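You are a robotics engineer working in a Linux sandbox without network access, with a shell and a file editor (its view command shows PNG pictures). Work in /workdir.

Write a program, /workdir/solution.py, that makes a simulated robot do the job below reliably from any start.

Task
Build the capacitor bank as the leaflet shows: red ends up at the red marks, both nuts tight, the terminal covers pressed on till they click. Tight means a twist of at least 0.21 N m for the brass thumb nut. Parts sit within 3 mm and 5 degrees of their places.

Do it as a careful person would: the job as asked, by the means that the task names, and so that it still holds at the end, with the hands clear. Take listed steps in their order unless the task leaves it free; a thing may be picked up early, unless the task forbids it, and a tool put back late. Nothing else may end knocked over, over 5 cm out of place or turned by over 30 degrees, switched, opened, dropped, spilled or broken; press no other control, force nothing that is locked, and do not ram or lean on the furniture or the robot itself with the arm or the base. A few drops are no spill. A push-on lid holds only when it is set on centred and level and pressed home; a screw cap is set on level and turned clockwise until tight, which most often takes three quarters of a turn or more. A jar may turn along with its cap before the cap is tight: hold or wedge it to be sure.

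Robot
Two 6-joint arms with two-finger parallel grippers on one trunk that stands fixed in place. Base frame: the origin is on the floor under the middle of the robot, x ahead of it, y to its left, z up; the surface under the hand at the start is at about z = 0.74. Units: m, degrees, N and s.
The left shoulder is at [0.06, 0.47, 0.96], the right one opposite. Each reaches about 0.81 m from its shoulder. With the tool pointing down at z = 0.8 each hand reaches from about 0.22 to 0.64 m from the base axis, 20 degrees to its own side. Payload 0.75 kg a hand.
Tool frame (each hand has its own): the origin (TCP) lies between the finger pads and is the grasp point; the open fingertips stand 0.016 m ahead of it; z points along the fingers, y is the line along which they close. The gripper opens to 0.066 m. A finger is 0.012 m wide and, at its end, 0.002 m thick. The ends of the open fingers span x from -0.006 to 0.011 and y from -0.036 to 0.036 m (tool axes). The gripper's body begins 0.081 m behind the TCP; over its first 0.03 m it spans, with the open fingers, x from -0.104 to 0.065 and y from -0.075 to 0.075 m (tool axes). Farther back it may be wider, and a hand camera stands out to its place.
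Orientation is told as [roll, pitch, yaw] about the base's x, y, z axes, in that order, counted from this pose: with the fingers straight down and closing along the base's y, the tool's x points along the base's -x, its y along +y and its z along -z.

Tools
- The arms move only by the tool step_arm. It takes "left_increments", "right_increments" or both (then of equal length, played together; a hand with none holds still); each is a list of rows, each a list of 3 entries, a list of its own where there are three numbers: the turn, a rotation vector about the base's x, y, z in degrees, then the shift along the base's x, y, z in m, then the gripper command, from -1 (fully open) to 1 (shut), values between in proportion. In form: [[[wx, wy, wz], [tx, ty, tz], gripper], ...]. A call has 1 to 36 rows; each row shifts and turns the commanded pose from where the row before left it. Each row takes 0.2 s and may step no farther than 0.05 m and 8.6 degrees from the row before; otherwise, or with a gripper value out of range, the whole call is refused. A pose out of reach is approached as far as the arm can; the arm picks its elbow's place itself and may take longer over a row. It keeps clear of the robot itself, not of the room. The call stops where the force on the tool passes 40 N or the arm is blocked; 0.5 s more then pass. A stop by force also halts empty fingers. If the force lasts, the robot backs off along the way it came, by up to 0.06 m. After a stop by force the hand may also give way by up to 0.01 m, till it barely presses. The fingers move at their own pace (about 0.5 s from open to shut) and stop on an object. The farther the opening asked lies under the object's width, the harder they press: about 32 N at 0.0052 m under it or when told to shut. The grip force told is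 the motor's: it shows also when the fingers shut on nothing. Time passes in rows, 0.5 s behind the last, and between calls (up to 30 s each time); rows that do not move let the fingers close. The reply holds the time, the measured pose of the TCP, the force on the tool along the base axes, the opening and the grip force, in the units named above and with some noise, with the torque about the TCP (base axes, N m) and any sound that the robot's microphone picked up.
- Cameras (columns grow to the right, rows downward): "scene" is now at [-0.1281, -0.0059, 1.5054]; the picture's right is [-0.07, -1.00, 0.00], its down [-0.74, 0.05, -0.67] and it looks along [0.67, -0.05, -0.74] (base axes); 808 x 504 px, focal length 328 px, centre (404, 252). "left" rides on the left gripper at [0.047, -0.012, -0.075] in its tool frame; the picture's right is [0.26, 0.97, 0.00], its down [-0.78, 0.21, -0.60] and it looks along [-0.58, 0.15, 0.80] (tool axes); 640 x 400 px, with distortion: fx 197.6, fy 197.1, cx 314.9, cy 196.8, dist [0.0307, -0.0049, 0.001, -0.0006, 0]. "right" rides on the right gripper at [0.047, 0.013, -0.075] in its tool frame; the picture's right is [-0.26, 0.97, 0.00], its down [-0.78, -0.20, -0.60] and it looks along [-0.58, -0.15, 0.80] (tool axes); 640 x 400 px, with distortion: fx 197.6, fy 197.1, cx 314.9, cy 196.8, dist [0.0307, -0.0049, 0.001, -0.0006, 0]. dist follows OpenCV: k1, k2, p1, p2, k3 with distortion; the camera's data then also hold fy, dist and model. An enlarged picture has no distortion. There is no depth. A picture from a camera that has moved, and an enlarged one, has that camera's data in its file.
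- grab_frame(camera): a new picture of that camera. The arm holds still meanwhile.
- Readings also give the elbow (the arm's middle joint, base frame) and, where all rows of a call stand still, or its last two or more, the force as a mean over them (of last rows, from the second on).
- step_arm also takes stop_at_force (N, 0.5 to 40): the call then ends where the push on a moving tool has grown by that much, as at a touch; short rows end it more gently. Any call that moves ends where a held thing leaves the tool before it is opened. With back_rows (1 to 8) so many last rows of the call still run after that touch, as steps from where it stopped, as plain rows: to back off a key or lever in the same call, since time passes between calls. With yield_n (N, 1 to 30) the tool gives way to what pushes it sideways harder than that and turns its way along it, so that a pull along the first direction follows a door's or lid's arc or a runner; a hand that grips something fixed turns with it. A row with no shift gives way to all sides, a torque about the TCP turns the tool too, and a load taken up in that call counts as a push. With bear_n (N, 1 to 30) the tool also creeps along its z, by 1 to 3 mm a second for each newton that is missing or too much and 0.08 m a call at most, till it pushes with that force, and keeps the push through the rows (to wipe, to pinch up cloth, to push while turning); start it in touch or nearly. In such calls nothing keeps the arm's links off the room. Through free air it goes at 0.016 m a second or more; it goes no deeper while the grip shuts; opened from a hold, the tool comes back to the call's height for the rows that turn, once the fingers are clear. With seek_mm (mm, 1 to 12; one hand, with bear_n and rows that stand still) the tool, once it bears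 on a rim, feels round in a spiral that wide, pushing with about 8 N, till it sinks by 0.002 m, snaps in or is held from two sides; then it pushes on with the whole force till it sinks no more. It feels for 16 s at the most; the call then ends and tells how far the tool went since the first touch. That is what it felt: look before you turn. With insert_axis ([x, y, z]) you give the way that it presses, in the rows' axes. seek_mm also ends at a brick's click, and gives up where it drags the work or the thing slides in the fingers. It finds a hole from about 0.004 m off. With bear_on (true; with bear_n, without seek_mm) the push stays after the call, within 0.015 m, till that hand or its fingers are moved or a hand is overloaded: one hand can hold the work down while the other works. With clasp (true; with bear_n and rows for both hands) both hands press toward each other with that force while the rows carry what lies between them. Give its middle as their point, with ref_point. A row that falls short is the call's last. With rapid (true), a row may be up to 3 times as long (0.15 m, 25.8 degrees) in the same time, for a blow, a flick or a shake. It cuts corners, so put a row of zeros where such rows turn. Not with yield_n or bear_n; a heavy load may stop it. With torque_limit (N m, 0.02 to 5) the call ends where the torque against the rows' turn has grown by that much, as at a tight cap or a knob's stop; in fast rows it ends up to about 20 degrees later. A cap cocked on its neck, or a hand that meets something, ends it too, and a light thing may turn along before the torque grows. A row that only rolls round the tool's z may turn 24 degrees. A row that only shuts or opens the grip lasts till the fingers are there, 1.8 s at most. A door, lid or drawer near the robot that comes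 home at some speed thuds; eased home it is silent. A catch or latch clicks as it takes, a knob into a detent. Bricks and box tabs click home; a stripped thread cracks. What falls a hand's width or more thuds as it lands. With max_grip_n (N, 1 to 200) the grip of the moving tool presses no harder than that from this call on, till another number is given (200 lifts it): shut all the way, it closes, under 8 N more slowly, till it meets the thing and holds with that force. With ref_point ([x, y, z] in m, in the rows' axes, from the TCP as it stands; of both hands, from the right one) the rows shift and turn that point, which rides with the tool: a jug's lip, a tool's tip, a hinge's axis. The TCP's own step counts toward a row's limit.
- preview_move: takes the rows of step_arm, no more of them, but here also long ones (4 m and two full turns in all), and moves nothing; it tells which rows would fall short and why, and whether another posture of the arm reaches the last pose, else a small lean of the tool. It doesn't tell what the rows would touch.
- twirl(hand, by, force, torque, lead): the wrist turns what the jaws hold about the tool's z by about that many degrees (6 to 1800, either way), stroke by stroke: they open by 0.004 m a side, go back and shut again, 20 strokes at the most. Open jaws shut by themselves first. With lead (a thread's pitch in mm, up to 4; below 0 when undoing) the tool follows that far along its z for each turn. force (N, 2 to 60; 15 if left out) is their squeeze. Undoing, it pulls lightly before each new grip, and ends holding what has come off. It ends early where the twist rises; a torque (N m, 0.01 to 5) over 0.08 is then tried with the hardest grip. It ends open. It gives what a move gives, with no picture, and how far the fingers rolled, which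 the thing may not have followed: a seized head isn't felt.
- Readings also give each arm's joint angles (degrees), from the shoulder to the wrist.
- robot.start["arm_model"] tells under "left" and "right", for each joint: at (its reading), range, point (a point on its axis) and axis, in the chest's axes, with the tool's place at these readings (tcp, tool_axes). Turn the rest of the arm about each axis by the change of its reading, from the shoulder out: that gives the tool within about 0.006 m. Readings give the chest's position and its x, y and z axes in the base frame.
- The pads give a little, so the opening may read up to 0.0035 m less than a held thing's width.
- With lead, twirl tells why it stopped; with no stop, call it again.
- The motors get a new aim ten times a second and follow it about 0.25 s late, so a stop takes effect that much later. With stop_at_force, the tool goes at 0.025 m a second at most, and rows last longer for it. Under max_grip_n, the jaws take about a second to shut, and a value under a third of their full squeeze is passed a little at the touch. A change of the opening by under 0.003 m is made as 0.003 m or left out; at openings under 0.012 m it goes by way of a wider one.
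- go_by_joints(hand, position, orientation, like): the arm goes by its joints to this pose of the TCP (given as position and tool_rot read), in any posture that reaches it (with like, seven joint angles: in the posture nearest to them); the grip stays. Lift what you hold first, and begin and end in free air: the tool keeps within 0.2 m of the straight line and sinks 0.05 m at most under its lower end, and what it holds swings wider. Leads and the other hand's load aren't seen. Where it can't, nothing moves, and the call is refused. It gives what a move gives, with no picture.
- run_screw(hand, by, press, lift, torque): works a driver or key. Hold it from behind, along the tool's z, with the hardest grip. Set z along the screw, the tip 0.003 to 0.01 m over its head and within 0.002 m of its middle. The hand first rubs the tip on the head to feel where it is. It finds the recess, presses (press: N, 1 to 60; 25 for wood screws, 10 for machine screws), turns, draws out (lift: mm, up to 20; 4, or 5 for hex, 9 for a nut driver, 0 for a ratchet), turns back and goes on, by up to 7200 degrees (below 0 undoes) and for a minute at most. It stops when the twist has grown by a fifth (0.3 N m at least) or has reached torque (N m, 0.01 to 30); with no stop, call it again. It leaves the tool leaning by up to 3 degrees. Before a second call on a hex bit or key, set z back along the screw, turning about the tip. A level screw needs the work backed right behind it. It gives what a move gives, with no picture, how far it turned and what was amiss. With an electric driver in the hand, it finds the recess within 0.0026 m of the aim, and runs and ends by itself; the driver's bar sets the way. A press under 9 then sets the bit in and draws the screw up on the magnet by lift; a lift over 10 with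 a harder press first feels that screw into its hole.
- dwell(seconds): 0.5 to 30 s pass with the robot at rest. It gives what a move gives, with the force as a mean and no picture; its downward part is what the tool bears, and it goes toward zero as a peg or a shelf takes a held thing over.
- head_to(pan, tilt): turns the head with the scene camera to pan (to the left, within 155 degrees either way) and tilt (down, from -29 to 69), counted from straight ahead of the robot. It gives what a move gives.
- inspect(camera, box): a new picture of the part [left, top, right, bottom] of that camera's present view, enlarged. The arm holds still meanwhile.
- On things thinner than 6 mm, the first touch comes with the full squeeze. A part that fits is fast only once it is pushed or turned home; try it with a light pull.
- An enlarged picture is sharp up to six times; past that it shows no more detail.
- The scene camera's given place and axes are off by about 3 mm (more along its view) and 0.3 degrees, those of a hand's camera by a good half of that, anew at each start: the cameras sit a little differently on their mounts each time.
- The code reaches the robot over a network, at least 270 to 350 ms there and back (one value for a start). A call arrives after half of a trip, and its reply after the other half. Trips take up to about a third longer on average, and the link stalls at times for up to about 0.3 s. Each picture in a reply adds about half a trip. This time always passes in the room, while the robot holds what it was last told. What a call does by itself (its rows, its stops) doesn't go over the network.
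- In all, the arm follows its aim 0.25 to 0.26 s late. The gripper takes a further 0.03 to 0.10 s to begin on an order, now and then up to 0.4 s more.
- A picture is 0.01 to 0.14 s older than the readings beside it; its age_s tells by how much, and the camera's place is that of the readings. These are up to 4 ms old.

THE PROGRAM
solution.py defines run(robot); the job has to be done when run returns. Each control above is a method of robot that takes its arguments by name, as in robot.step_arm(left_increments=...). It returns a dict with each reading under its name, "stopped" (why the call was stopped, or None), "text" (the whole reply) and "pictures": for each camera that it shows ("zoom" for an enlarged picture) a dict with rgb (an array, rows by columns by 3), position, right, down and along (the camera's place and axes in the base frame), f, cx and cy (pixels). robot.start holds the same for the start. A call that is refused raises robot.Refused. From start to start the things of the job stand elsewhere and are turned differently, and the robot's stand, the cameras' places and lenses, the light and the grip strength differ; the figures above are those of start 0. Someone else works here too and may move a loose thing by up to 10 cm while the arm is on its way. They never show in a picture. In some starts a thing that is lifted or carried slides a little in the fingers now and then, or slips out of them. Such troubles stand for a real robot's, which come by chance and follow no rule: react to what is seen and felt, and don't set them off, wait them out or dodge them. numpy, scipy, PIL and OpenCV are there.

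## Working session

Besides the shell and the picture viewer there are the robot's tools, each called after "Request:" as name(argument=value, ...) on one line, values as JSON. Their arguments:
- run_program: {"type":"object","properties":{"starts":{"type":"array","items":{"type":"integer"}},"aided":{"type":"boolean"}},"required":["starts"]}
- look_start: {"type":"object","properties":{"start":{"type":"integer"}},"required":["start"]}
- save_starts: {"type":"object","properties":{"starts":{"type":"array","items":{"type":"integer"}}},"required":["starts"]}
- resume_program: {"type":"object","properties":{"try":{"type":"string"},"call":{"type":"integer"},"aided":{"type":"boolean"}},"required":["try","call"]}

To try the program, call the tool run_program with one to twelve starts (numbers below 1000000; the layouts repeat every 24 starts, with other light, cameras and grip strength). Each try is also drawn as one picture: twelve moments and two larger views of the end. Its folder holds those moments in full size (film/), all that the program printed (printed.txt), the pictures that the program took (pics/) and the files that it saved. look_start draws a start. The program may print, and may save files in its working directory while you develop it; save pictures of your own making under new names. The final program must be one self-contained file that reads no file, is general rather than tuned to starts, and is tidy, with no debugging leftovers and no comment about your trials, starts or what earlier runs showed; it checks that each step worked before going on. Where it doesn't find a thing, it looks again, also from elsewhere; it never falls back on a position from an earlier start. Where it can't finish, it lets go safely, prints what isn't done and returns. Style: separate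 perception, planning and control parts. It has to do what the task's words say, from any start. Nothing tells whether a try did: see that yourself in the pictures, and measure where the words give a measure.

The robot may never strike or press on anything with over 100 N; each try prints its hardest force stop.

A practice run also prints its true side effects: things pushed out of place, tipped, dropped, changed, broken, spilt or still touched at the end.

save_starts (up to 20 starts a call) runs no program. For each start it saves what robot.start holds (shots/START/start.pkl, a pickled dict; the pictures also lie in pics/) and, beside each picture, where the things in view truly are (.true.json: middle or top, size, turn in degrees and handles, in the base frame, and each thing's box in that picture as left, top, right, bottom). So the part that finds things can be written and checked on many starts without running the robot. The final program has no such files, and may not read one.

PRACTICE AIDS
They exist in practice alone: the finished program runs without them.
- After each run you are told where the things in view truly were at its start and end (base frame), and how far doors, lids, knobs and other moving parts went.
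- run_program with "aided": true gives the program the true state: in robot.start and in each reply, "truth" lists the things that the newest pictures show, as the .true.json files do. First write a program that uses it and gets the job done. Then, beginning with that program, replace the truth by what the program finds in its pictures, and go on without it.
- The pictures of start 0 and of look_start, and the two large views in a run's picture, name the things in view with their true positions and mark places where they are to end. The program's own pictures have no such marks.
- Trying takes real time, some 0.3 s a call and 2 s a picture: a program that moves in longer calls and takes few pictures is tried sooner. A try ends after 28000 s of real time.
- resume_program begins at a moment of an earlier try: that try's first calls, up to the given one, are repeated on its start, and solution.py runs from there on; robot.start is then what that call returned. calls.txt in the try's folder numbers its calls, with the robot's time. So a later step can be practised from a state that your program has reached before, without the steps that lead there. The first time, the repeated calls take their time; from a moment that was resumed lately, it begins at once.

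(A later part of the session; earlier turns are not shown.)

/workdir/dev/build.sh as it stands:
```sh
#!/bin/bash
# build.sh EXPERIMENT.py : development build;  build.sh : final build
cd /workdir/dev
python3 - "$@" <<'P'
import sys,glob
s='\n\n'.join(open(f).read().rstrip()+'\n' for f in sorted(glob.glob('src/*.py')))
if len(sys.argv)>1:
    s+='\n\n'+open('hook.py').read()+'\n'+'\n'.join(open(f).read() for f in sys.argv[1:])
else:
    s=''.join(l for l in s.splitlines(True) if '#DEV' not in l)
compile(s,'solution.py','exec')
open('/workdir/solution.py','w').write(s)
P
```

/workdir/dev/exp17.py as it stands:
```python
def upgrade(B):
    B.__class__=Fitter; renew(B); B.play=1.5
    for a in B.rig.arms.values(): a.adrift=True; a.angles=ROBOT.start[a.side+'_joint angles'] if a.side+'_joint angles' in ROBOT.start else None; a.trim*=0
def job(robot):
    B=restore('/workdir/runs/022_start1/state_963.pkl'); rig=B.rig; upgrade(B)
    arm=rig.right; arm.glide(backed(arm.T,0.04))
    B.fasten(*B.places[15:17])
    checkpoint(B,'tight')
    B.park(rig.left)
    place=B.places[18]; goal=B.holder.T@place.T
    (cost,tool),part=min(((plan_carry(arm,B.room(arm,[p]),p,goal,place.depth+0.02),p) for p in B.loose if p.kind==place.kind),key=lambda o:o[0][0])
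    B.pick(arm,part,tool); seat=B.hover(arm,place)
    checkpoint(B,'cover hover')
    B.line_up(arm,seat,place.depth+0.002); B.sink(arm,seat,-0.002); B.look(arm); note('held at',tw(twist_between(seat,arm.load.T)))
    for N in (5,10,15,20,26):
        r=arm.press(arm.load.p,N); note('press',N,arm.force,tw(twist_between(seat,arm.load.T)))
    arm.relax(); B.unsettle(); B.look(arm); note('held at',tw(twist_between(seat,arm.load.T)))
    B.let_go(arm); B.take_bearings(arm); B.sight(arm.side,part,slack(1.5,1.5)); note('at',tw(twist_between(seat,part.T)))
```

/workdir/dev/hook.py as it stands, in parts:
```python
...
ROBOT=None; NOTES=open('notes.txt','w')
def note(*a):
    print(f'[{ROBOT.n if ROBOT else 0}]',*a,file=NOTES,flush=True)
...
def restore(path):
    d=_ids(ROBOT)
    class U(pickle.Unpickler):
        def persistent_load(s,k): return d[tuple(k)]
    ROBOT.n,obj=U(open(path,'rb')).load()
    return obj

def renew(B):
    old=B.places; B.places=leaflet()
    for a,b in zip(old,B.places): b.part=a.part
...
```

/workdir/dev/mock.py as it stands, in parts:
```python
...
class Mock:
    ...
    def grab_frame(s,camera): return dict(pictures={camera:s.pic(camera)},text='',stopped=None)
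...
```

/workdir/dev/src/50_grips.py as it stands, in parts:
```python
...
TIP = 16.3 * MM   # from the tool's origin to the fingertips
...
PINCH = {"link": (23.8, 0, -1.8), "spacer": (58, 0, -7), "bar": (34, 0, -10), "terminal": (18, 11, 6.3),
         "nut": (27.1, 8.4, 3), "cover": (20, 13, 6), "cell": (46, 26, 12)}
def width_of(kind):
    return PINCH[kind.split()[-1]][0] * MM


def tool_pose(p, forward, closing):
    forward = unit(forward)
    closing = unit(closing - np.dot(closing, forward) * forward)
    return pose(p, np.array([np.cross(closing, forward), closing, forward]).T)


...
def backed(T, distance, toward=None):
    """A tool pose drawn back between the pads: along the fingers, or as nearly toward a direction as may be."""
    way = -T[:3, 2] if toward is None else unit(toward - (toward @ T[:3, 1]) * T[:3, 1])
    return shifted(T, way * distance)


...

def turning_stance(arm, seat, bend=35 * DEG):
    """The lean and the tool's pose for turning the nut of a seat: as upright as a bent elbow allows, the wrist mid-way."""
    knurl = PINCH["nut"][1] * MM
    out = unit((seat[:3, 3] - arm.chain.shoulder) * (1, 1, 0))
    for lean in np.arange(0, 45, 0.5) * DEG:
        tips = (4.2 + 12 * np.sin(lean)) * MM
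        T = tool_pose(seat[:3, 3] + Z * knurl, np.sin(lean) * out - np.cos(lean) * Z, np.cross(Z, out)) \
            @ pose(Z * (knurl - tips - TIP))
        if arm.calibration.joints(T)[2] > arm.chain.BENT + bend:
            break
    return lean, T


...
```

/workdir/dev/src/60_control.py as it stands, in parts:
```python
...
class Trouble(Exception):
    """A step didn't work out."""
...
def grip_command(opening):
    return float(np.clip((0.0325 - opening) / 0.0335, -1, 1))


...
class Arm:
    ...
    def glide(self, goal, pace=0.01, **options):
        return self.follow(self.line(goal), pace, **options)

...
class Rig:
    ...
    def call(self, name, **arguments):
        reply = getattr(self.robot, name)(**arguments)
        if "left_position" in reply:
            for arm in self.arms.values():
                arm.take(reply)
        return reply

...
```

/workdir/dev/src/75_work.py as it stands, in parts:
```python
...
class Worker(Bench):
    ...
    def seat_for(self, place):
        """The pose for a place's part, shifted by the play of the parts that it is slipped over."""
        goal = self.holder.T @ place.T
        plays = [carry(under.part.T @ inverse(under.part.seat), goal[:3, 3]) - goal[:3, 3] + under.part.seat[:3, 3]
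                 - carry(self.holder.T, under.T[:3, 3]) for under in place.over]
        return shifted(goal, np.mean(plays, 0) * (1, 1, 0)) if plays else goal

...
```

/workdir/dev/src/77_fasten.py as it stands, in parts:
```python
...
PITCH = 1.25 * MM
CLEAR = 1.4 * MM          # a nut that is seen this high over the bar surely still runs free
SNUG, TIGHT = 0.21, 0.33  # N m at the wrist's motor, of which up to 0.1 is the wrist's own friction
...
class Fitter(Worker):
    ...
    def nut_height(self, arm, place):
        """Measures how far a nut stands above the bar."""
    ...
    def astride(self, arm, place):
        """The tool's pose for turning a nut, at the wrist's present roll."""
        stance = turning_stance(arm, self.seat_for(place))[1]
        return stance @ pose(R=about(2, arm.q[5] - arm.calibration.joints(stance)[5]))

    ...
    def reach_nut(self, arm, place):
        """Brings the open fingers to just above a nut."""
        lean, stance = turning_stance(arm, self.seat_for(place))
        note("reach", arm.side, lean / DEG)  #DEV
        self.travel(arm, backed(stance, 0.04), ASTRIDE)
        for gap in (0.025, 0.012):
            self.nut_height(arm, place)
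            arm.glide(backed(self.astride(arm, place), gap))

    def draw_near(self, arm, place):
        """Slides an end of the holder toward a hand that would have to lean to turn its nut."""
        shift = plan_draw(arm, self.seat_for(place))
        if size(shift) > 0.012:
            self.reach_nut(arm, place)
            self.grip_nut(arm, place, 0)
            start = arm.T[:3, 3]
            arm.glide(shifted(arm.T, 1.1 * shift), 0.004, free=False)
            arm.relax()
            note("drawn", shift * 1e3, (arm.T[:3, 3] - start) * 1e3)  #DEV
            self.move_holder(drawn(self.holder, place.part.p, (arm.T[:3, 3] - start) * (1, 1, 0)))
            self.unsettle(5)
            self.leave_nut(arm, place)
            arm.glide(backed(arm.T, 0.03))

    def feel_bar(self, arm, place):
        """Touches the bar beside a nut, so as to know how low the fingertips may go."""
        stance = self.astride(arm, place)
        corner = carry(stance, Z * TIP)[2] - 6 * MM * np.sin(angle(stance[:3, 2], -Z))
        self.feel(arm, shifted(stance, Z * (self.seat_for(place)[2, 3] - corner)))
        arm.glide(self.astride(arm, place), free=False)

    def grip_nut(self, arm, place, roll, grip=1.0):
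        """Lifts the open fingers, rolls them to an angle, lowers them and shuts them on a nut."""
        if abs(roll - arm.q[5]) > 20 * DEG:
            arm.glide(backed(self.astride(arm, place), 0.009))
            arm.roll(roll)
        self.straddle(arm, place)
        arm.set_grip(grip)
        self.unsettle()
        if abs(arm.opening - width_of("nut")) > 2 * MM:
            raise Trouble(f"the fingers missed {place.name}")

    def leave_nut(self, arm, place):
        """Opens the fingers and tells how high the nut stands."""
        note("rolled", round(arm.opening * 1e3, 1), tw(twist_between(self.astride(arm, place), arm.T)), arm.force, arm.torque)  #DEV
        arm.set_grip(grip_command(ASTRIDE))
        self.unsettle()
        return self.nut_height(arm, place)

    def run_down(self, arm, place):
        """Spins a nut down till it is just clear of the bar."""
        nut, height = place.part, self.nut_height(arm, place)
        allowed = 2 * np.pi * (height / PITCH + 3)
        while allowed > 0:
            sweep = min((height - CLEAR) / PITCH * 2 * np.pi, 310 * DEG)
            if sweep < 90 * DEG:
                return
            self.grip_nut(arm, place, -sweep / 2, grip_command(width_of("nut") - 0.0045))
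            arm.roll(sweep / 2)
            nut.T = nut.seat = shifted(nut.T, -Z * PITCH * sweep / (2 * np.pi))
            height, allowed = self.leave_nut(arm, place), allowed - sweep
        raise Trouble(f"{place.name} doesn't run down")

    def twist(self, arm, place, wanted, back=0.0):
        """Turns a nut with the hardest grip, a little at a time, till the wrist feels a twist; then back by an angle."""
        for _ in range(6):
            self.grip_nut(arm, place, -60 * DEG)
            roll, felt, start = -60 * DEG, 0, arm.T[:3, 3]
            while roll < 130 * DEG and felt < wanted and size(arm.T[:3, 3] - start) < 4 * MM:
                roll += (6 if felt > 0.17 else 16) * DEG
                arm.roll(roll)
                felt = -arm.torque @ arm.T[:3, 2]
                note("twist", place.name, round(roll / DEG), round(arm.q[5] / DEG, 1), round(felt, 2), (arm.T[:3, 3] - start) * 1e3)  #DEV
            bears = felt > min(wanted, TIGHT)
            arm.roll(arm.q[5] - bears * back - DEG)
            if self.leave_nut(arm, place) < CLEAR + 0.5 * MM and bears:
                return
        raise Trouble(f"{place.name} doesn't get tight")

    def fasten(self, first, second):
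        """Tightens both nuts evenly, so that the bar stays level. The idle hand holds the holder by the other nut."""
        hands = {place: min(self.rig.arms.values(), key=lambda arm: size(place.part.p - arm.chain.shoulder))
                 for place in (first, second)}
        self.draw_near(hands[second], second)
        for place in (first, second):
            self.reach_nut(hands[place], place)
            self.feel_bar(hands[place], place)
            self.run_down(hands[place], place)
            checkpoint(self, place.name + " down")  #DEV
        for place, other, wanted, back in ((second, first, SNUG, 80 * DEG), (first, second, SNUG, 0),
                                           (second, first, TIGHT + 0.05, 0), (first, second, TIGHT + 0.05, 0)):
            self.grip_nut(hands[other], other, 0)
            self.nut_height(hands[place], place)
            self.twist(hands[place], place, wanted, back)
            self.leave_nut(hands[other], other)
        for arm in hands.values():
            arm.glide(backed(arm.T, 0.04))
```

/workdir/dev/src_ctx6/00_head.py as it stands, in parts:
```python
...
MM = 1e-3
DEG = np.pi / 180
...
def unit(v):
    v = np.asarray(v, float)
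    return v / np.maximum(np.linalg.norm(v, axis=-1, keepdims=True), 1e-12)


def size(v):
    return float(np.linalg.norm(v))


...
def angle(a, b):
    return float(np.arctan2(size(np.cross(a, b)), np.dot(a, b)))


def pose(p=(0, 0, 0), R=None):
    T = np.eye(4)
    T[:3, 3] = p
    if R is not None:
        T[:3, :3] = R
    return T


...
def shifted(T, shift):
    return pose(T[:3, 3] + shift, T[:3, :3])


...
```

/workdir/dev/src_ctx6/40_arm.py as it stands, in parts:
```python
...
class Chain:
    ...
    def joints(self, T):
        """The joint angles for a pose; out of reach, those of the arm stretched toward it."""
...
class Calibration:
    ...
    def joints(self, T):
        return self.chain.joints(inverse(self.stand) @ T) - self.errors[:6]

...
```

```bash
cd /workdir/dev; python3 - <<'P'
import re
s=open('src/50_grips.py').read()
i=s.index('def turning_stance')
s=s[:i]+'''def turning_stance(arm, seat):
    """The tool's pose for turning the nut of a seat, as upright as a bent elbow allows, and how far the wrist may roll."""
    knurl, skew = PINCH["nut"][1] * MM, 8 * DEG   # the pads give enough to hold a nut so much askew
    out = unit((seat[:3, 3] - arm.chain.shoulder) * (1, 1, 0))
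    for lean in np.arange(0, 45, 0.5) * DEG:
        tips = (4.2 + 12 * np.sin(min(lean, skew)) + 5 * np.sin(max(lean - skew, 0))) * MM
        T = tool_pose(seat[:3, 3] + Z * knurl, np.sin(lean) * out - np.cos(lean) * Z, np.cross(Z, out)) \\
            @ pose(Z * (knurl - tips - TIP))
        if arm.calibration.joints(T)[2] > arm.chain.BENT + (35 if lean <= skew else 40) * DEG:
            break
    return T, 155 * DEG if lean <= skew else max(np.arcsin(np.sin(skew) / np.sin(lean)), 25 * DEG)
'''
open('src/50_grips.py','w').write(s)
s=open('src/77_fasten.py').read()
a=s.index('    def draw_near'); b=s.index('    def feel_bar')
s=s[:a]+s[b:]
s=s.replace("stance = turning_stance(arm, self.seat_for(place))[1]","stance, _ = turning_stance(arm, self.seat_for(place))")
s=s.replace('''        lean, stance = turning_stance(arm, self.seat_for(place))
        note("reach", arm.side, lean / DEG)  #DEV
''','''        stance, _ = turning_stance(arm, self.seat_for(place))
        note("reach", arm.side, angle(stance[:3, 2], -Z) / DEG, _ / DEG)  #DEV
''')
s=s.replace("if abs(roll - arm.q[5]) > 20 * DEG:\n            arm.glide(backed(self.astride(arm, place), 0.009))\n            arm.roll(roll)\n",
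"if abs(roll - arm.q[5]) > 70 * DEG:\n            arm.glide(backed(self.astride(arm, place), 0.009))\n        arm.roll(roll)\n")
a=s.index('    def run_down'); b=s.index('    def fasten')
s=s[:a]+'''    def run_down(self, arm, place):
        """Spins a nut down till it is just clear of the bar. Its height is both reckoned and seen."""
        nut, height = place.part, self.nut_height(arm, place)
        allowed = 2 * np.pi * (height / PITCH + 3)
        while allowed > 0:
            left = (height - CLEAR) / PITCH * 2 * np.pi
            if left < 90 * DEG:
                return
            sweep = min(left, 2 * turning_stance(arm, self.seat_for(place))[1])
            self.grip_nut(arm, place, -sweep / 2, grip_command(width_of("nut") - 0.0045))
            arm.roll(sweep / 2)
            height, allowed = height - PITCH * sweep / (2 * np.pi), allowed - sweep
            nut.T = nut.seat = shifted(self.seat_for(place), Z * height)
            height += 0.1 * np.sqrt(sweep) * (self.leave_nut(arm, place) - height)
            note("  filtered", round(height * 1e3, 2))  #DEV
        raise Trouble(f"{place.name} doesn't run down")

    def twist(self, arm, place, wanted, back=0.0):
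        """Turns a nut with the hardest grip, a little at a time, till the wrist feels a twist; then back by an angle."""
        stance, limit = turning_stance(arm, self.seat_for(place))
        skewed, allowed = 0.3 * np.sin(angle(stance[:3, 2], -Z)), 1100 * DEG
        while allowed > 0:
            roll, felt = -min(limit, 100 * DEG), 0
            self.grip_nut(arm, place, roll)
            start = arm.T[:3, 3]
            while roll < min(limit, 130 * DEG) and felt < wanted and size(arm.T[:3, 3] - start) < 4 * MM:
                step = (6 if felt > 0.17 else 16) * DEG
                roll, allowed = roll + step, allowed - step
                arm.roll(roll)
                felt = -arm.torque @ arm.T[:3, 2] - skewed
                note("twist", place.name, round(roll / DEG), round(arm.q[5] / DEG, 1), round(felt, 2), (arm.T[:3, 3] - start) * 1e3)  #DEV
            bears = felt >= min(wanted, TIGHT)
            arm.roll(arm.q[5] - bears * min(back, 2 * limit) - DEG)
            if self.leave_nut(arm, place) < CLEAR + 0.7 * MM and bears:
                return
        raise Trouble(f"{place.name} doesn't get tight")

'''+s[b:]
s=s.replace("        self.draw_near(hands[second], second)\n","")
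s=s.replace("CLEAR = 1.4 * MM ","CLEAR = 1.7 * MM ")
open('src/77_fasten.py','w').write(s)
P
./build.sh exp17.py; cat src/20_vision.py | sed -n 1,310p
```

```text
# ======================================================================================
# Perception: fitting shapes to pictures
# ======================================================================================

class Body:
    """A thing with a shape and a believed pose in the base frame."""

    def __init__(self, shape, T, kind=""):
        self.shape, self.T, self.kind = shape, T, kind

    @property
    def p(self):
        return self.T[:3, 3]

    @property
    def axis(self):
        return self.T[:3, 2]


def tints(rgb):
    """The colour qualities of white-balanced pixels (0 to 1), in the order of their numbers."""
    r, g, b = rgb[..., 0], rgb[..., 1], rgb[..., 2]
    warm = np.minimum(r, g)
    low, high = np.minimum(warm, b), np.maximum(np.maximum(r, g), b)
    scale = 1 / (high + 0.06)
    pale = 0.45 * np.log(low + 0.04)
    return np.stack([pale, -0.45 * np.log(high + 0.04),
                     np.maximum((r - np.maximum(g, b)) * scale - 0.15, 0),
                     np.maximum((b - np.maximum(r, g)) * scale, 0),
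                     np.maximum((g - np.maximum(r, b)) * scale, 0) * 2,
                     np.maximum((warm - b - 2 * np.maximum(g - r, 0)) * scale, 0) * 1.2,
                     pale, 0 * pale], -1)


def greyness(rgb):
    """1 for pixels without colour, 0 for those with a clear one."""
    return np.clip((0.42 - np.ptp(rgb, axis=-1) / (rgb.max(-1) + 0.1)) / 0.14, 0, 1)


class View:
    """A picture. Its camera sits at mount in the frame T, which is the hand for a hand's camera."""

    def __init__(self, picture, T, mount, white=(1, 1, 1)):
        self.rgb = picture["rgb"].astype(np.float32) / (255 * np.array(white, np.float32))
        self.focal = np.array([picture["f"], picture.get("fy", picture["f"])])
        self.centre = np.array([picture["cx"], picture["cy"]]) - 0.5
        self.bend = picture.get("dist")
        self.T, self.mount = T, mount
        self.screens = []   # bodies that only hide others
        self.plain = 0.6    # how much a sharp edge counts if its colours are off, as they are in the hand's shade

    @property
    def camera(self):
        return self.T @ self.mount

    def project(self, points):
        """Pixels of points; those behind or far beside the camera come out far off the picture."""
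        local = carry(inverse(self.camera), points)
        flat = local[..., :2] / np.maximum(local[..., 2:], 1e-4)
        if self.bend is not None:
            k1, k2, p1, p2, _ = self.bend
            a, b = flat[..., 0], flat[..., 1]
            square = np.minimum(a * a + b * b, 5.0)
            flat = flat * (1 + k1 * square + k2 * square ** 2)[..., None] + np.stack(
                [2 * p1 * a * b + p2 * (square + 2 * a * a), p1 * (square + 2 * b * b) + 2 * p2 * a * b], -1
            ) * (square < 5.0)[..., None]
        return np.where(local[..., 2:] > 1e-3, flat * self.focal + self.centre, -1e4)

    def rays(self, pixels):
        flat = (np.array(pixels, float) - self.centre) / self.focal
        if self.bend is not None:
            flat = cv2.undistortPoints(flat.reshape(-1, 1, 2), np.eye(3), np.array(self.bend)).reshape(flat.shape)
        return unit(np.concatenate([flat, np.ones_like(flat[..., :1])], -1) @ self.camera[:3, :3].T)

    def on_level(self, pixels, z):
        rays, eye = self.rays(pixels), self.camera[:3, 3]
        return eye + rays * (z - eye[2]) / rays[..., 2:]

    def inside(self, pixels, border=3):
        return ((pixels > border) & (pixels < np.array(self.rgb.shape[1::-1]) - 1 - border)).all(-1)

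    def sample(self, pixels):
        pixels = pixels.astype(np.float32)
        return cv2.remap(self.rgb, pixels[..., 0], pixels[..., 1], cv2.INTER_LINEAR, borderMode=cv2.BORDER_REPLICATE)

    def hidden(self, points, bodies):
        covered = np.zeros(len(points), bool)
        for body in list(bodies) + self.screens:
            back = inverse(body.T)
            open_ones = np.flatnonzero(~covered)
            start = carry(back, points[open_ones])
            ray = carry(back, self.camera[:3, 3]) - start
            for solid in body.shape.solids:
                covered[open_ones[solid.blocks(start, ray)]] = True
        return covered


class Trace:
    """The edges of some bodies that should show in a view."""

    def __init__(self, view, bodies, others=()):
        self.view, self.bodies = view, bodies
        eye = view.camera[:3, 3]
        rows = [body.shape.outline(carry(inverse(body.T), eye)) for body in bodies]
        self.owner = np.repeat(np.arange(len(bodies)), [len(r) for r in rows])
        self.rows = np.vstack(rows)
        self.update()
        self.keep(view.inside(self.pixels) & (self.weight > 0.02) & ((self.tint != PLAIN) | (view.plain > 0)))
        lifted = self.points + 0.5 * MM * (self.world[:, 3] + unit(eye - self.points))
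        self.keep(~view.hidden(lifted, list(bodies) + [b for b in others if b not in bodies]))

    def keep(self, chosen):
        self.rows, self.owner = self.rows[chosen], self.owner[chosen]
        self.update()

    def update(self):
        """Projects the edges anew from the present poses."""
        poses = np.array([body.T for body in self.bodies])[self.owner]
        self.world = np.einsum("nij,nkj->nki", poses[:, :3, :3], self.rows[:, :12].reshape(-1, 4, 3))
        self.points = self.world[:, 0] + poses[:, :3, 3]
        self.tint = self.rows[:, 12].astype(int)
        self.pixels = self.view.project(self.points)
        along, inward = (self.view.project(self.points + 1e-4 * self.world[:, k]) - self.pixels for k in (1, 2))
        self.normal = unit(along[:, ::-1] * (1, -1))
        self.normal *= np.where((self.normal * inward).sum(1) < 0, -1, 1)[:, None]
        self.weight = np.minimum(np.linalg.norm(along, axis=1) / 1e-4 * self.rows[:, 13] / 5, 1.5)

    @property
    def keys(self):
        """For each edge: its tint * 8 + the direction of its normal, in eighths of a turn."""
        return self.tint * 8 + np.round(np.arctan2(self.normal[:, 1], self.normal[:, 0]) / (np.pi / 4)).astype(int) % 8

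    def motion(self, thing):
        """How the pixels move with a twist of a body or of the view (rows by 2 by 6)."""
        camera = self.view.camera
        local = carry(inverse(camera), self.points)
        per_shift = (camera[:3, :2].T[None] - (local[:, :2] / local[:, 2:])[:, :, None] * camera[:3, 2]) \
            * (self.view.focal[0] / local[:, 2])[:, None, None]
        rates = np.concatenate([per_shift, np.cross((self.points - thing.T[:3, 3])[:, None], per_shift)], 2)
        if thing is self.view:
            return -rates
        return rates * np.array([body is thing for body in self.bodies])[self.owner][:, None, None]

    def match(self, reach):
        """Looks for each edge along its normal. Gives the offsets in pixels and how sure each is (0 to 1)."""
        if not len(self.rows):
            return np.zeros(0), np.zeros(0)
        stride = 0.5 if reach < 5 else 1.0
        pad, near = int(2 / stride), int(1 / stride)
        steps = np.arange(-round(reach / stride) - pad, round(reach / stride) + pad + 1) * stride
        line = self.pixels[:, None] + steps[:, None] * self.normal[:, None]
        aside = (np.clip(1.5 * self.weight, 1.1, 2.2)[:, None] * self.normal[:, ::-1] * (1, -1))[:, None]
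        colours = sum(self.view.sample(line + k * aside) for k in (-1, 0, 1)) / 3
        quality = np.take_along_axis(tints(colours), self.tint[:, None, None], 2)[..., 0]
        count, span = len(steps) - 2 * pad, int(np.ceil(1.5 / stride))

        def change(values, offset, width):
            return values[:, pad + offset + width:][:, :count] - values[:, pad + offset - width:][:, :count]

        rise = change(quality, 0, span)
        rise = np.where((self.tint == STEEL)[:, None], np.abs(rise) * greyness(colours[:, 2 * pad:]), rise)
        before, here, after = (np.linalg.norm(change(colours, k, near), axis=2) for k in (-1, 0, 1))
        contrast = here / (colours[:, pad:-pad].mean(2) + 0.15)
        sharp = self.view.plain * np.clip((contrast - 2.2 * np.median(contrast) - 0.01) / 0.06, 0, 1)
        sure = np.maximum(np.clip((rise - 0.02) / 0.13, 0, 1) * (here > 0.025), sharp) * (here >= before) * (here >= after)
        offsets = steps[pad:-pad]
        best = np.argmax(sure * (1 + np.clip(rise, 0, 0.6)) * np.exp(-(offsets / reach) ** 2), 1)
        before, here, after, sure = (a[np.arange(len(best)), best] for a in (before, here, after, sure))
        fine = 0.5 * (before - after) / np.minimum(before - 2 * here + after, -1e-6)
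        return offsets[best] + stride * np.clip(fine, -0.5, 0.5), sure

    def support(self, body=None):
        """The share of the edges that the picture bears out, and how much edge is in sight."""
        offsets, sure = self.match(2.5)
        tolerance = np.clip(0.35 * MM * self.view.focal[0] / np.linalg.norm(self.points - self.view.camera[:3, 3], axis=1), 1.2, 2.2)
        weight = self.weight * np.array([body in (None, b) for b in self.bodies])[self.owner]
        seen = (np.abs(offsets) < tolerance) * np.minimum(2 * sure, 1)
        telling = weight * np.where(self.tint >= STEEL, 0.35, 1)
        return float(telling @ seen / (telling.sum() + 1e-6)), float(weight.sum())


BLUR = 0.4   # pixels by which all edges of a picture may lie inside or outside their true places


def refine(views, bodies, free, others=(), reaches=(6, 3, 2), priors=None):
    """Moves the free things ({view or body: slack}) till the bodies' edges lie on those in the pictures.

    The slack counts from the pose in priors, or else from the present one. Gives the traces and, for each free
    thing, the covariance of its twist.
    """
    origin = {thing: (priors or {}).get(thing, thing.T) for thing in free}
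    ends = np.cumsum([0] + [basis.shape[1] for basis in free.values()])
    part = {thing: slice(a, b) for thing, a, b in zip(free, ends, ends[1:])}
    x = np.concatenate([np.linalg.lstsq(basis, twist_between(origin[thing], thing.T), rcond=None)[0]
                        for thing, basis in free.items()] + [[0]])
    for number, reach in enumerate(reaches):
        if number in (0, len(reaches) - 1):
            traces = [Trace(view, bodies, others) for view in views]
        for _ in range(2):
            rates, offsets, weights = [], [], []
            for trace in traces:
                offset, sure = trace.match(reach)
                rates.append(np.column_stack([np.einsum("ni,nij->nj", trace.normal, trace.motion(thing)) @ basis
                                              for thing, basis in free.items()] + [np.full(len(offset), BLUR)]))
                offsets.append(offset)
                weights.append(sure * trace.weight / 0.45 ** 2)
            rates, offsets, weights = np.vstack(rates), np.concatenate(offsets), np.concatenate(weights)
            step, x[-1] = np.zeros(len(x)), 0
            for width in np.array([0.6, 0.4, 0.25, 0.25]) * reach:
                robust = weights / (1 + ((offsets - rates @ step) / width) ** 2) ** 2
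                firmness = rates.T @ (rates * robust[:, None]) + np.eye(len(x))
                step = np.linalg.solve(firmness, rates.T @ (robust * offsets) - x)
            x = x + step
            for thing, basis in free.items():
                thing.T = nudged(origin[thing], basis @ x[part[thing]])
            for trace in traces:
                trace.update()
    spread = np.linalg.inv(firmness)
    return traces, {thing: basis @ spread[part[thing], part[thing]] @ basis.T for thing, basis in free.items()}


def edges_in(image, low, high):
    """The rows, columns and uphill directions of the edges in an image with one channel or more."""
    dx, dy = (cv2.Sobel(image * 1000, cv2.CV_32F, a, 1 - a).reshape(*image.shape[:2], -1) for a in (1, 0))
    steepest = np.argmax(dx ** 2 + dy ** 2, 2)[..., None]
    dx, dy = (np.take_along_axis(d, steepest, 2)[..., 0] for d in (dx, dy))
    rows, columns = np.nonzero(cv2.Canny(dx.astype(np.int16), dy.astype(np.int16), low, high, L2gradient=True))
    return rows, columns, np.arctan2(dy[rows, columns], dx[rows, columns])


def edge_distances(view, window, keys, shrink):
    """For each key (tint * 8 + direction): the distance from each pixel of the window to such an edge."""
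    (left, top), (right, bottom) = window
    patch = cv2.resize(view.rgb[top:bottom, left:right], None, fx=1 / shrink, fy=1 / shrink,
                       interpolation=cv2.INTER_AREA)
    smooth = cv2.GaussianBlur(patch, (0, 0), 0.8)
    qualities = tints(smooth)
    maps = np.zeros((len(keys),) + patch.shape[:2], np.float32)

    def distances(rows, columns, chosen):
        clear = np.ones(patch.shape[:2], np.uint8)
        clear[rows[chosen], columns[chosen]] = 0
        return np.minimum(cv2.distanceTransform(clear, cv2.DIST_L2, 3), 100) * shrink

    for tint in set(keys // 8):
        rows, columns, heading = edges_in(qualities[..., tint], 200, 330)
        for index in np.flatnonzero(keys // 8 == tint):
            way = keys[index] % 8 * np.pi / 4
            agree = np.cos(heading - way)
            chosen = agree > 0.78
            if tint == STEEL:
                within = patch[(rows + round(2 * np.sin(way))).clip(0, len(patch) - 1),
                               (columns + round(2 * np.cos(way))).clip(0, patch.shape[1] - 1)]
                chosen = (np.abs(agree) > 0.78) & (greyness(within) > 0.5)
            maps[index] = distances(rows, columns, chosen)
    if view.plain:
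        rows, columns, heading = edges_in(0.45 * np.log(smooth + 0.12), 90, 160)
        for way in range(4):
            any_edge = distances(rows, columns, np.abs(np.cos(heading - way * np.pi / 4)) > 0.85)
            maps[keys % 4 == way] = np.minimum(maps[keys % 4 == way], 1.5 * any_edge + 1)
    return maps


def search(view, bodies, thing, basis, others=(), count=1200):
    """Moves one thing (the view or a body), within its slack, to where the edges fit best."""
    trace = Trace(view, bodies, others)
    if len(trace.rows) < 8:
        return
    dice = np.random.default_rng(0)
    if len(trace.rows) > 220:
        trace.keep(dice.choice(len(trace.rows), 220, replace=False, p=trace.weight / trace.weight.sum()))
        trace.weight = np.ones(220)
    rates = trace.motion(thing) @ basis
    metric = np.einsum("nij,nik->jk", rates, rates) / len(rates)
    spread = np.sqrt(np.trace(metric))
    if spread < 1.5:
        return
    limit = np.array(view.rgb.shape[1::-1])
    window = np.clip([trace.pixels.min(0) - 3 * spread - 8, trace.pixels.max(0) + 3 * spread + 8], 0, limit).astype(int)
    keys, layer = np.unique(trace.keys, return_inverse=True)
    shrink = 2 if np.prod(window[1] - window[0]) > 90000 else 1
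    maps = edge_distances(view, window, keys, shrink)
    weight = trace.weight / trace.weight.sum()
    flat_rates = rates.reshape(-1, basis.shape[1]).T.astype(np.float32) / shrink
    base = ((trace.pixels - window[0] + 0.5) / shrink).astype(np.float32)

    def cost(tries, cap):
        at = (base + (tries.astype(np.float32) @ flat_rates).reshape(len(tries), -1, 2)).astype(np.int32)
        far = maps[layer, at[..., 1].clip(0, maps.shape[1] - 1), at[..., 0].clip(0, maps.shape[2] - 1)]
        return np.minimum(far / cap, 1) @ weight + 0.004 * (tries ** 2).sum(1)

    tries = dice.normal(size=(count, basis.shape[1])) * dice.uniform(0.3, 1.6, (count, 1))
    for cap in np.geomspace(max(0.7 * spread, 3.0), 2.5, 7):
        best = tries[np.argsort(cost(tries, cap))[:24]]
        stride = np.linalg.cholesky(np.linalg.inv(np.eye(len(metric)) * 4 + metric / (0.25 * cap) ** 2))
        steps = dice.normal(size=(count // 2, len(metric))) * dice.uniform(0.3, 1.5, (count // 2, 1))
        tries = np.vstack([best, best[dice.integers(24, size=count // 2)] + steps @ stride.T])
    thing.T = nudged(thing.T, basis @ tries[np.argmin(cost(tries, 2.5))])


def locate(view, bodies, thing, basis, others=(), also=None):
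    """Searches for the pose of one thing and refines it, along with the things in also ({thing: slack})."""
    priors = {thing: thing.T}
    search(view, bodies, thing, basis, others)
    (trace,), spreads = refine([view], bodies, {thing: basis, **(also or {})}, others, priors=priors)
    return trace, spreads[thing]
```

Request:
resume_program(try="022_start1", call=963)

```text
start 1: the program ran to its end; ended at 2043 s after 280 calls; force stops 0; side effects: none; picture: runs/032_start1/film.png
truly, at the start (base frame, m): capacitor cell middle [0.312, 0.274, 0.763], turned 149.0 degrees; capacitor cell middle [0.471, 0.228, 0.792], turned 74.0 degrees; capacitor cell middle [0.384, 0.044, 0.763], turned 109.0 degrees; capacitor cell middle [0.395, 0.152, 0.792], turned 102.0 degrees; capacitor cell middle [0.678, 0.145, 0.763], turned -29.0 degrees; capacitor cell middle [0.547, 0.228, 0.792], turned 130.0 degrees; link bar middle [0.329, -0.117, 0.756], turned 5.0 degrees; link bar middle [0.333, -0.168, 0.756], turned 2.0 degrees; link bar middle [0.337, -0.22, 0.756], turned 4.0 degrees; link bar middle [0.341, -0.272, 0.756], turned 6.0 degrees; link bar middle [0.344, -0.324, 0.756], turned 3.0 degrees; cell spacer middle [0.565, -0.13, 0.759], turned -93.0 degrees; clamp bar middle [0.642, -0.134, 0.761], turned -93.0 degrees; red terminal middle [0.665, -0.42, 0.756], turned -38.0 degrees; white terminal middle [0.575, -0.433, 0.756], turned 63.0 degrees; red terminal cover middle [0.505, -0.394, 0.751], turned 80.0 degrees
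truly, at the end (base frame, m): capacitor cell middle [0.468, -0.053, 0.799], turned 149.0 degrees; capacitor cell middle [0.468, 0.001, 0.799], turned -125.0 degrees; capacitor cell middle [0.467, -0.156, 0.799], turned 149.0 degrees; capacitor cell middle [0.468, -0.104, 0.799], turned 27.0 degrees; capacitor cell middle [0.467, -0.26, 0.799], turned 148.0 degrees; capacitor cell middle [0.467, -0.208, 0.799], turned -173.0 degrees; link bar middle [0.468, -0.026, 0.756], turned 89.0 degrees; link bar middle [0.467, -0.234, 0.756], turned 90.0 degrees; link bar middle [0.468, -0.13, 0.756], turned 90.0 degrees; cell spacer middle [0.468, -0.13, 0.821], turned -90.0 degrees; clamp bar middle [0.468, -0.13, 0.849], turned -90.0 degrees; red terminal middle [0.468, 0.0, 0.855], turned -6.0 degrees; white terminal middle [0.467, -0.26, 0.855], turned 88.0 degrees; red terminal cover middle [0.505, -0.394, 0.751], turned 80.0 degrees; brass thumb nut middle [0.466, -0.314, 0.86], turned -150.0 degrees; black terminal cover middle [0.467, -0.26, 0.867], turned -83.0 degrees
```

```bash
cd /workdir/dev; ./nt 032_start1 | grep -v -E "bearings|sight|straddle|slid" | cut -c1-200 | head -230
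```

```text
[985] ===== nut 1 down t=1649 real=39
[985] reach left 5.500000000000001 155.0
[986] travel left 1 [-0.4 0.5 -1 0.2 -0.2 0.1] q [-44.02 46.74 44.26 -3.19 84.61 -1.31]
[989] HEIGHT nut 2 8.72
[992] HEIGHT nut 2 8.8
[994] feel [-1.6 0.7 10.7 0.1 0.6 0.1]
[995] feel [-0.2 0.5 8.7 0.2 0.2 0.1]
[996] feel [0.3 0.1 7 0.1 0.1 0]
[997] feel [0.8 -0.5 6 0 0 0]
[998] feel [-0.6 0.5 1.3 0.7 0.7 0.1]
[999] feel [0 0.2 -0.4 0.6 0.6 0]
[1000] feel [0.3 -0.1 -0.7 0.5 0.5 0]
[1001] feel [0.8 -0.6 -0.7 0.4 0.4 -0.1]
[1002] floor 0.24568885248632544 [1.27 0.73 -1.34]
[1005] HEIGHT nut 2 8.25
[1011] rolled 26.4 [0.6 1 6.1 -0.3 0 0.2] [23 -19.9 5.3] [0.3 0.37 0.05]
[1014] HEIGHT nut 2 7.4
[1014] filtered 7.23
[1020] rolled 26.7 [0.3 0 3.2 0.3 0.3 0] [9.3 -9.2 0.4] [0.12 0.21 0.06]
[1023] HEIGHT nut 2 6.44
[1023] filtered 6.22
[1029] rolled 26.4 [1.5 -0.3 3.9 -0.3 -0.1 0.1] [-11.5 10 -1.8] [-0.29 -0.37 0.08]
[1032] HEIGHT nut 2 5.69
[1032] filtered 5.27
[1038] rolled 26.4 [1.7 -0.3 4 0.3 0.1 0] [11.7 -11.5 2.9] [0.28 0.31 0.03]
[1041] HEIGHT nut 2 4.53
[1041] filtered 4.27
[1047] rolled 26.7 [0.4 -0.1 1.2 -0.1 0 0] [7 -6.5 -0.2] [0.24 0.25 0.06]
[1050] HEIGHT nut 2 3.55
[1050] filtered 3.28
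[1056] rolled 26.7 [0.3 -0.1 1.4 0.5 0.6 0.1] [9.9 -8.2 0.6] [0.26 0.16 0.06]
[1059] HEIGHT nut 2 2.1
[1059] filtered 2.18
[1065] rolled 27.3 [1.2 0.4 2.8 -0.2 0.1 0.2] [3.3 -2.4 -0.4] [0.23 0.32 0.04]
[1068] HEIGHT nut 2 2.15
[1068] filtered 1.77
[1068] ===== nut 2 down t=1795 real=348
[1074] HEIGHT nut 2 2.13
[1080] twist nut 2 -84 -84.7 0.04 [-0.2 0.2 -0.1]
[1081] twist nut 2 -68 -68.4 0.05 [-0.39 0.4 0.01]
[1082] twist nut 2 -52 -52.5 0.04 [-0.49 0.61 0]
[1083] twist nut 2 -36 -36.5 0.07 [-0.29 0.81 0]
[1084] twist nut 2 -20 -20.3 0.05 [0.11 1.23 0.17]
[1085] twist nut 2 -4 -4.4 0.02 [0.32 1.42 0.2]
[1086] twist nut 2 12 11.4 0.11 [0.51 1.52 0.19]
[1087] twist nut 2 28 27.5 0.1 [0.62 1.72 0.4]
[1088] twist nut 2 44 43.6 0.08 [0.81 1.83 0.37]
[1089] twist nut 2 60 59.5 0.09 [1.01 1.73 0.47]
[1090] twist nut 2 76 75.0 0.13 [1.11 1.63 0.28]
[1091] twist nut 2 92 91.3 0.12 [1.21 1.41 0.31]
[1092] twist nut 2 108 106.9 0.17 [1.31 1.3 0.43]
[1093] twist nut 2 124 123.0 0.18 [1.7 0.89 0.54]
[1094] twist nut 2 130 128.8 0.24 [1.7 0.79 0.62]
[1095] rolled 26.4 [0.1 1.6 1.2 -0.2 -0.1 0.1] [11.8 -10.1 3] [0.23 0.26 -0.11]
[1098] HEIGHT nut 2 1.65
[1098] rolled 26.1 [-0.2 0.2 0.4 0.1 0 0] [2.8 2.4 0.5] [-0.04 0.33 0]
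[1101] HEIGHT nut 1 0.49
[1107] HEIGHT nut 1 0.35
[1115] twist nut 1 -84 -85.0 0.23 [0.1 0 0]
[1116] rolled 27.0 [0.2 0.9 -0.1 -0.4 1 0.1] [-2.7 -0.9 0.2] [0.18 -0.21 -0.16]
[1119] HEIGHT nut 1 0.22
[1119] rolled 27.0 [-0.5 1.8 -1 0.3 -0.1 0] [2.8 -2 -0.8] [0.18 0.17 0]
[1122] HEIGHT nut 2 1.67
[1129] HEIGHT nut 2 1.23
[1137] twist nut 2 -84 -84.8 0.15 [-0.39 0.21 -0.02]
[1138] twist nut 2 -68 -68.7 0.17 [-0.47 0.42 0.37]
[1139] twist nut 2 -62 -62.5 0.07 [-0.47 0.43 0.36]
[1140] twist nut 2 -46 -46.8 0.11 [-0.48 0.64 0.32]
[1141] twist nut 2 -30 -30.9 0.23 [-0.37 0.84 0.43]
[1142] twist nut 2 -24 -25.1 0.3 [-0.27 0.84 0.54]
[1143] twist nut 2 -18 -18.9 0.27 [-0.27 0.94 0.53]
[1144] twist nut 2 -12 -13.0 0.23 [-0.17 0.94 0.64]
[1145] twist nut 2 -6 -7.1 0.29 [-0.17 0.94 0.64]
[1146] twist nut 2 0 -1.3 0.27 [-0.07 1.04 0.53]
[1147] twist nut 2 6 4.7 0.28 [-0.07 1.05 0.53]
[1148] twist nut 2 12 10.6 0.27 [-0.07 1.14 0.54]
[1149] twist nut 2 18 16.5 0.28 [-0.07 1.25 0.43]
[1150] twist nut 2 24 22.6 0.31 [0.02 1.35 0.32]
[1151] twist nut 2 30 28.3 0.42 [0.02 1.35 0.42]
[1152] rolled 26.4 [-0.4 1.5 -0.5 0.4 0.4 0.1] [-9.4 11.7 -0.5] [-0.4 -0.11 -0.09]
[1155] HEIGHT nut 2 1.42
[1155] rolled 27.0 [-0.1 0.2 -0.4 -0.3 0.9 0] [0.7 1 0.6] [-0.04 0.14 0.02]
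[1158] HEIGHT nut 1 0.26
[1164] HEIGHT nut 1 0.38
[1170] twist nut 1 -84 -85.8 0.36 [0.09 -0.3 0]
[1171] twist nut 1 -78 -79.3 0.38 [0.18 -0.69 -0.02]
[1172] twist nut 1 -72 -73.6 0.27 [0.19 -1.6 -0.23]
[1173] twist nut 1 -66 -67.0 0.18 [-0.22 -3.21 -0.27]
[1174] twist nut 1 -60 -61.2 0.33 [-0.52 -4.61 -0.2]
[1175] rolled 25.8 [-0.6 -4.9 -0.2 -0.7 0.8 -0.2] [2.5 -1.1 2.7] [-0.21 0.3 -0.04]
[1178] HEIGHT nut 1 0.4
[1181] twist nut 1 -84 -85.1 0.27 [0.29 -1 -0.22]
[1182] twist nut 1 -78 -79.3 0.33 [0.19 -0.9 -0.23]
[1183] twist nut 1 -72 -73.0 0.15 [0.19 -2.41 -0.16]
[1184] twist nut 1 -56 -57.5 0.23 [-0.73 -6.22 -0.15]
[1185] rolled 24.1 [-0.1 -7.5 0.4 -0.9 1 -0.5] [-2 -5.3 2.1] [-0.15 0.27 -0.03]
[1188] HEIGHT nut 1 1.11
[1191] twist nut 1 -84 -84.9 0.24 [0.38 -1.7 0.16]
[1192] twist nut 1 -78 -79.5 0.42 [0.18 -1.5 0.16]
[1193] rolled 26.1 [0.5 -2 1 -0.3 0.3 -0.2] [0.1 -0.8 1.6] [-0.28 0.14 -0.11]
[1196] HEIGHT nut 1 1.18
[1196] rolled 26.4 [-0.7 2.3 0.6 0.5 0.4 0.1] [0 0.5 -0.5] [-0.02 -0.01 0.09]
[1199] HEIGHT nut 2 0.82
[1201] ===== tight t=1976 real=1097
[1202] travel left 1 [-1.3 -0.3 -1.6 0 0.7 -0.3] q [11.23 -33.73 116.86 -3.47 98.61 10.13]
[1203] travel right 2 [0.2 -0.4 -0.8 0.1 0 -0.1] q [-2.99 21.53 113.14 -1.49 46.61 -6.96]
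[1206] down 0.018 [-1.1 -0.1 0.3 0.5 -0.3 0.1]
[1208] down 0.007 [0.4 -0.2 -0.6 0.4 -0.6 -0.1]
[1209] down 0.002 [0.3 -0.3 0.7 0.4 -0.6 -0.1]
[1210] down 0 [1.3 -0.2 0.6 0.4 -0.8 -0.1]
[1211] again [0.6 -0.3 0.5 0.4 -0.6 0]
[1212] grasp black cover 18.3 [2.9 1.4 -0.7] [0.4 -0.3 0.5 0.4 -0.6 0]
[1215] travel right 3 [0.5 -3.2 0.2 -0.3 -0.1 -0.7] q [27.45 23.14 84.99 -1.84 72.98 -2.61]
[1218] bring 0.012 [-0.8 -1.2 -0.2]
[1221] bring 0.005 [1.7 1.1 1.8]
[1221] ===== cover hover t=2010 real=1127
[1222] line 0.018000000000000002 [-0.4 0.4 -0.5] [-0.1 0.5 0]
[1223] sink 3.0 [0 0] [-1.2 -0.2 12.2 -0.5 1.1 0]
[1224] sink 3.0 [0 0] [-1.1 -0.5 6.7 -0.8 1.4 0.1]
[1225] sink 3.0 [0 0] [-0.3 -0.6 5.1 -0.2 0 0.1]
[1226] sink 3.0 [0 0] [-0.6 0.1 1.4 -0.2 0.2 0.1]
[1227] sink 3.0 [0 0] [-0.2 0.3 1.3 -0.2 0.1 0.1]
[1228] sink 4.2 [-0.1 0.2] [0.4 0.3 1.1 -0.2 0.1 0.1]
[1230] held at [0.5 0.1 0.8 -0.4 0.7 0.1]
[1231] press 5 [-11.3 -6.1 12] [0.5 0.2 0.6 -0.4 0.8 0.1]
[1232] press 10 [2.8 1.1 18.5] [0.5 0.2 0.3 -0.4 0.8 0.1]
[1233] ! step_arm None ['heard: snap']
[1233] press 15 [-1.4 -1.5 24.9] [0.2 -0.4 -1.1 -0.5 0.9 0]
[1234] press 20 [2.2 0.6 32.8] [0.1 -0.6 -2.1 -0.5 0.9 0]
[1235] press 26 [3.4 1 30.9] [-0.5 -0.8 -8.9 -0.8 1.4 -0.2]
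[1238] held at [-0.1 -0.2 -0.3 0 -0.2 -0.2]
[1243] at [0 -0.3 -0.2 0 0.1 -0.2]
```

View /workdir/runs/032_start1/film.png

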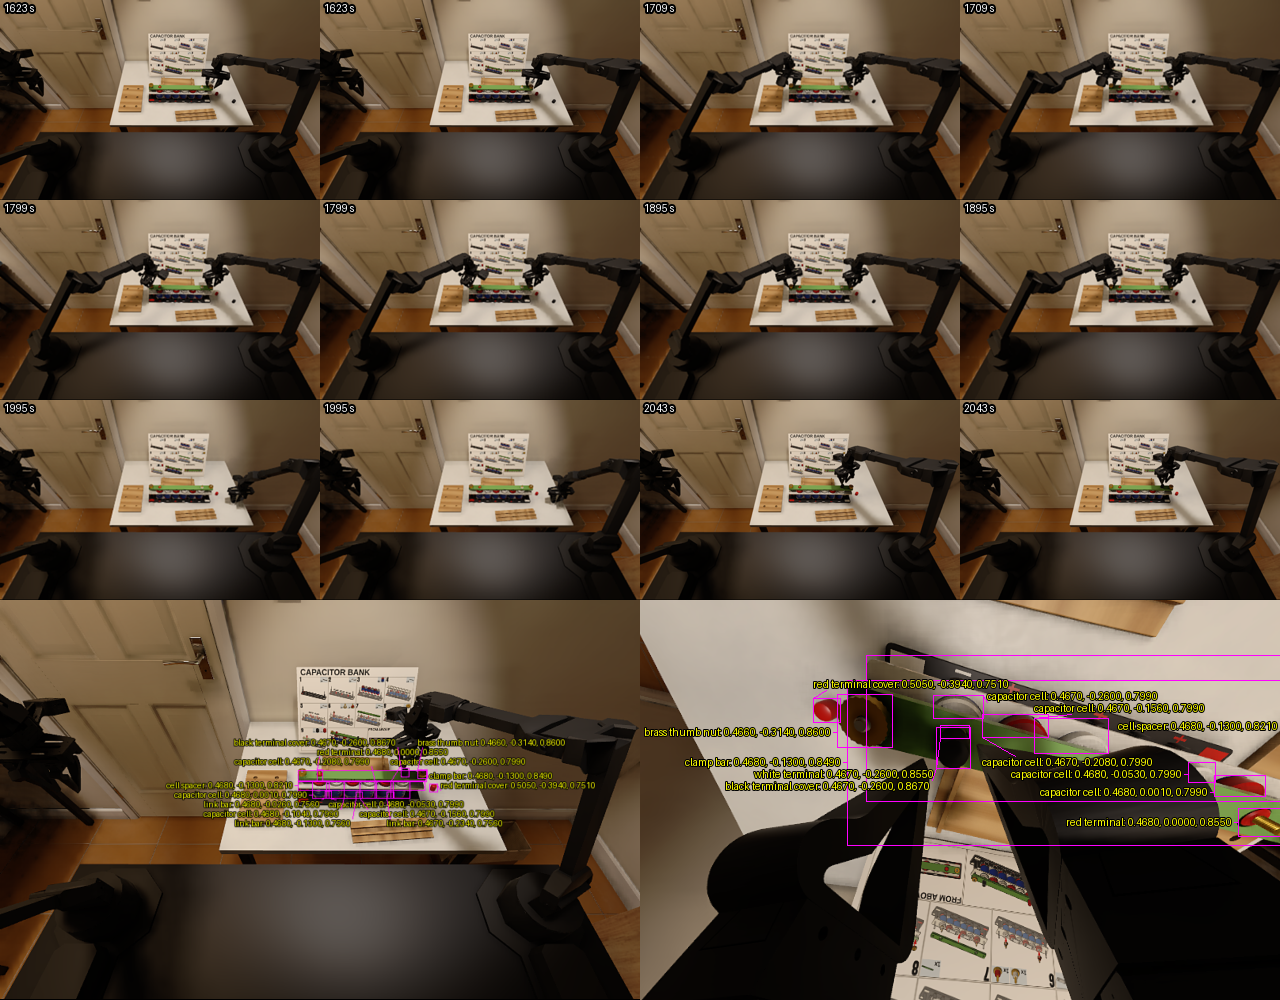

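```bash
cd /workdir/dev; ls ../runs/032_start1/state*; cat > exp18.py <<'P'
def upgrade(B):
    B.__class__=Fitter; renew(B); B.play=1.5
def nuts(arm):
    r=ROBOT.grab_frame(camera=arm.side)
    return [(np.round(t.get('middle',t.get('top')),4).tolist(),t.get('turn',t.get('turned'))) if 'middle' in t else t for t in r['truth'] if 'nut' in str(t.get('name',t)) or 'clamp' in str(t.get('name',t))]
def creep(B,arm,place,start,stop,step,wanted=9):
    B.nut_height(arm,place); B.grip_nut(arm,place,start*DEG); p=arm.T[:3,3]
    note('gripped',arm.side,arm.opening,nuts(arm))
    for roll in range(start+step,stop+1,step):
        arm.roll(roll*DEG); a=-arm.torque@arm.T[:3,2]
        r=arm.rig.call('dwell',seconds=0.5); b=-arm.torque@arm.T[:3,2]
        note('tw',roll,round(arm.q[5]/DEG,1),round(a,2),round(b,2),(arm.T[:3,3]-p)*1e3,round(arm.opening*1e3,1),nuts(arm))
        if size(arm.T[:3,3]-p)>4*MM or b>wanted: break
    B.leave_nut(arm,place); note('left',nuts(arm))
def job(robot):
    B=restore('/workdir/runs/032_start1/state_1068.pkl'); rig=B.rig; upgrade(B)
    first,second=B.places[15:17]
    note(ROBOT.grab_frame(camera='left')['truth'])
    B.grip_nut(rig.right,first,0)
    creep(B,rig.left,second,-130,70,40)
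    creep(B,rig.left,second,-100,100,8)
    creep(B,rig.left,second,-30,30,6)
    B.leave_nut(rig.right,first)
    B.grip_nut(rig.left,second,0)
    creep(B,rig.right,first,-30,30,4)
    creep(B,rig.right,first,60,120,4)
    B.leave_nut(rig.left,second)
P
./build.sh exp18.py
```

```text
../runs/032_start1/state_1068.pkl
../runs/032_start1/state_1201.pkl
../runs/032_start1/state_1221.pkl
../runs/032_start1/state_985.pkl
```

Request:
resume_program(try="032_start1", call=1068, aided=true)

```text
start 1: the program ran to its end; ended at 2064 s after 235 calls; force stops 0; side effects: none; picture: runs/033_start1/film.png
truly, at the start (base frame, m): capacitor cell middle [0.312, 0.274, 0.763], turned 149.0 degrees; capacitor cell middle [0.471, 0.228, 0.792], turned 74.0 degrees; capacitor cell middle [0.384, 0.044, 0.763], turned 109.0 degrees; capacitor cell middle [0.395, 0.152, 0.792], turned 102.0 degrees; capacitor cell middle [0.678, 0.145, 0.763], turned -29.0 degrees; capacitor cell middle [0.547, 0.228, 0.792], turned 130.0 degrees; link bar middle [0.329, -0.117, 0.756], turned 5.0 degrees; link bar middle [0.333, -0.168, 0.756], turned 2.0 degrees; link bar middle [0.337, -0.22, 0.756], turned 4.0 degrees; link bar middle [0.341, -0.272, 0.756], turned 6.0 degrees; link bar middle [0.344, -0.324, 0.756], turned 3.0 degrees; cell spacer middle [0.565, -0.13, 0.759], turned -93.0 degrees; clamp bar middle [0.642, -0.134, 0.761], turned -93.0 degrees; red terminal middle [0.665, -0.42, 0.756], turned -38.0 degrees; white terminal middle [0.575, -0.433, 0.756], turned 63.0 degrees; red terminal cover middle [0.505, -0.394, 0.751], turned 80.0 degrees
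truly, at the end (base frame, m): capacitor cell middle [0.468, -0.053, 0.799], turned 149.0 degrees; capacitor cell middle [0.469, 0.001, 0.799], turned -125.0 degrees; capacitor cell middle [0.467, -0.156, 0.799], turned 149.0 degrees; capacitor cell middle [0.468, -0.104, 0.799], turned 27.0 degrees; capacitor cell middle [0.467, -0.26, 0.799], turned 148.0 degrees; capacitor cell middle [0.468, -0.208, 0.799], turned -173.0 degrees; link bar middle [0.469, -0.026, 0.756], turned 89.0 degrees; link bar middle [0.468, -0.234, 0.756], turned 89.0 degrees; cell spacer middle [0.468, -0.13, 0.821], turned -91.0 degrees; clamp bar middle [0.469, -0.13, 0.849], turned -91.0 degrees; red terminal middle [0.469, 0.0, 0.855], turned -6.0 degrees; white terminal middle [0.467, -0.261, 0.855], turned 87.0 degrees; red terminal cover middle [0.505, -0.394, 0.751], turned 80.0 degrees; brass thumb nut middle [0.466, -0.315, 0.86], turned -147.0 degrees; black terminal cover middle [0.439, -0.492, 0.751], turned -120.0 degrees; brass thumb nut middle [0.47, 0.053, 0.86], turned 94.0 degrees
```

```bash
cd /workdir/dev; ./nt 033_start1 | grep -v -E "bearings|sight|straddle|slid" | cut -c1-230 | head -130
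```

```text
(no output)
```

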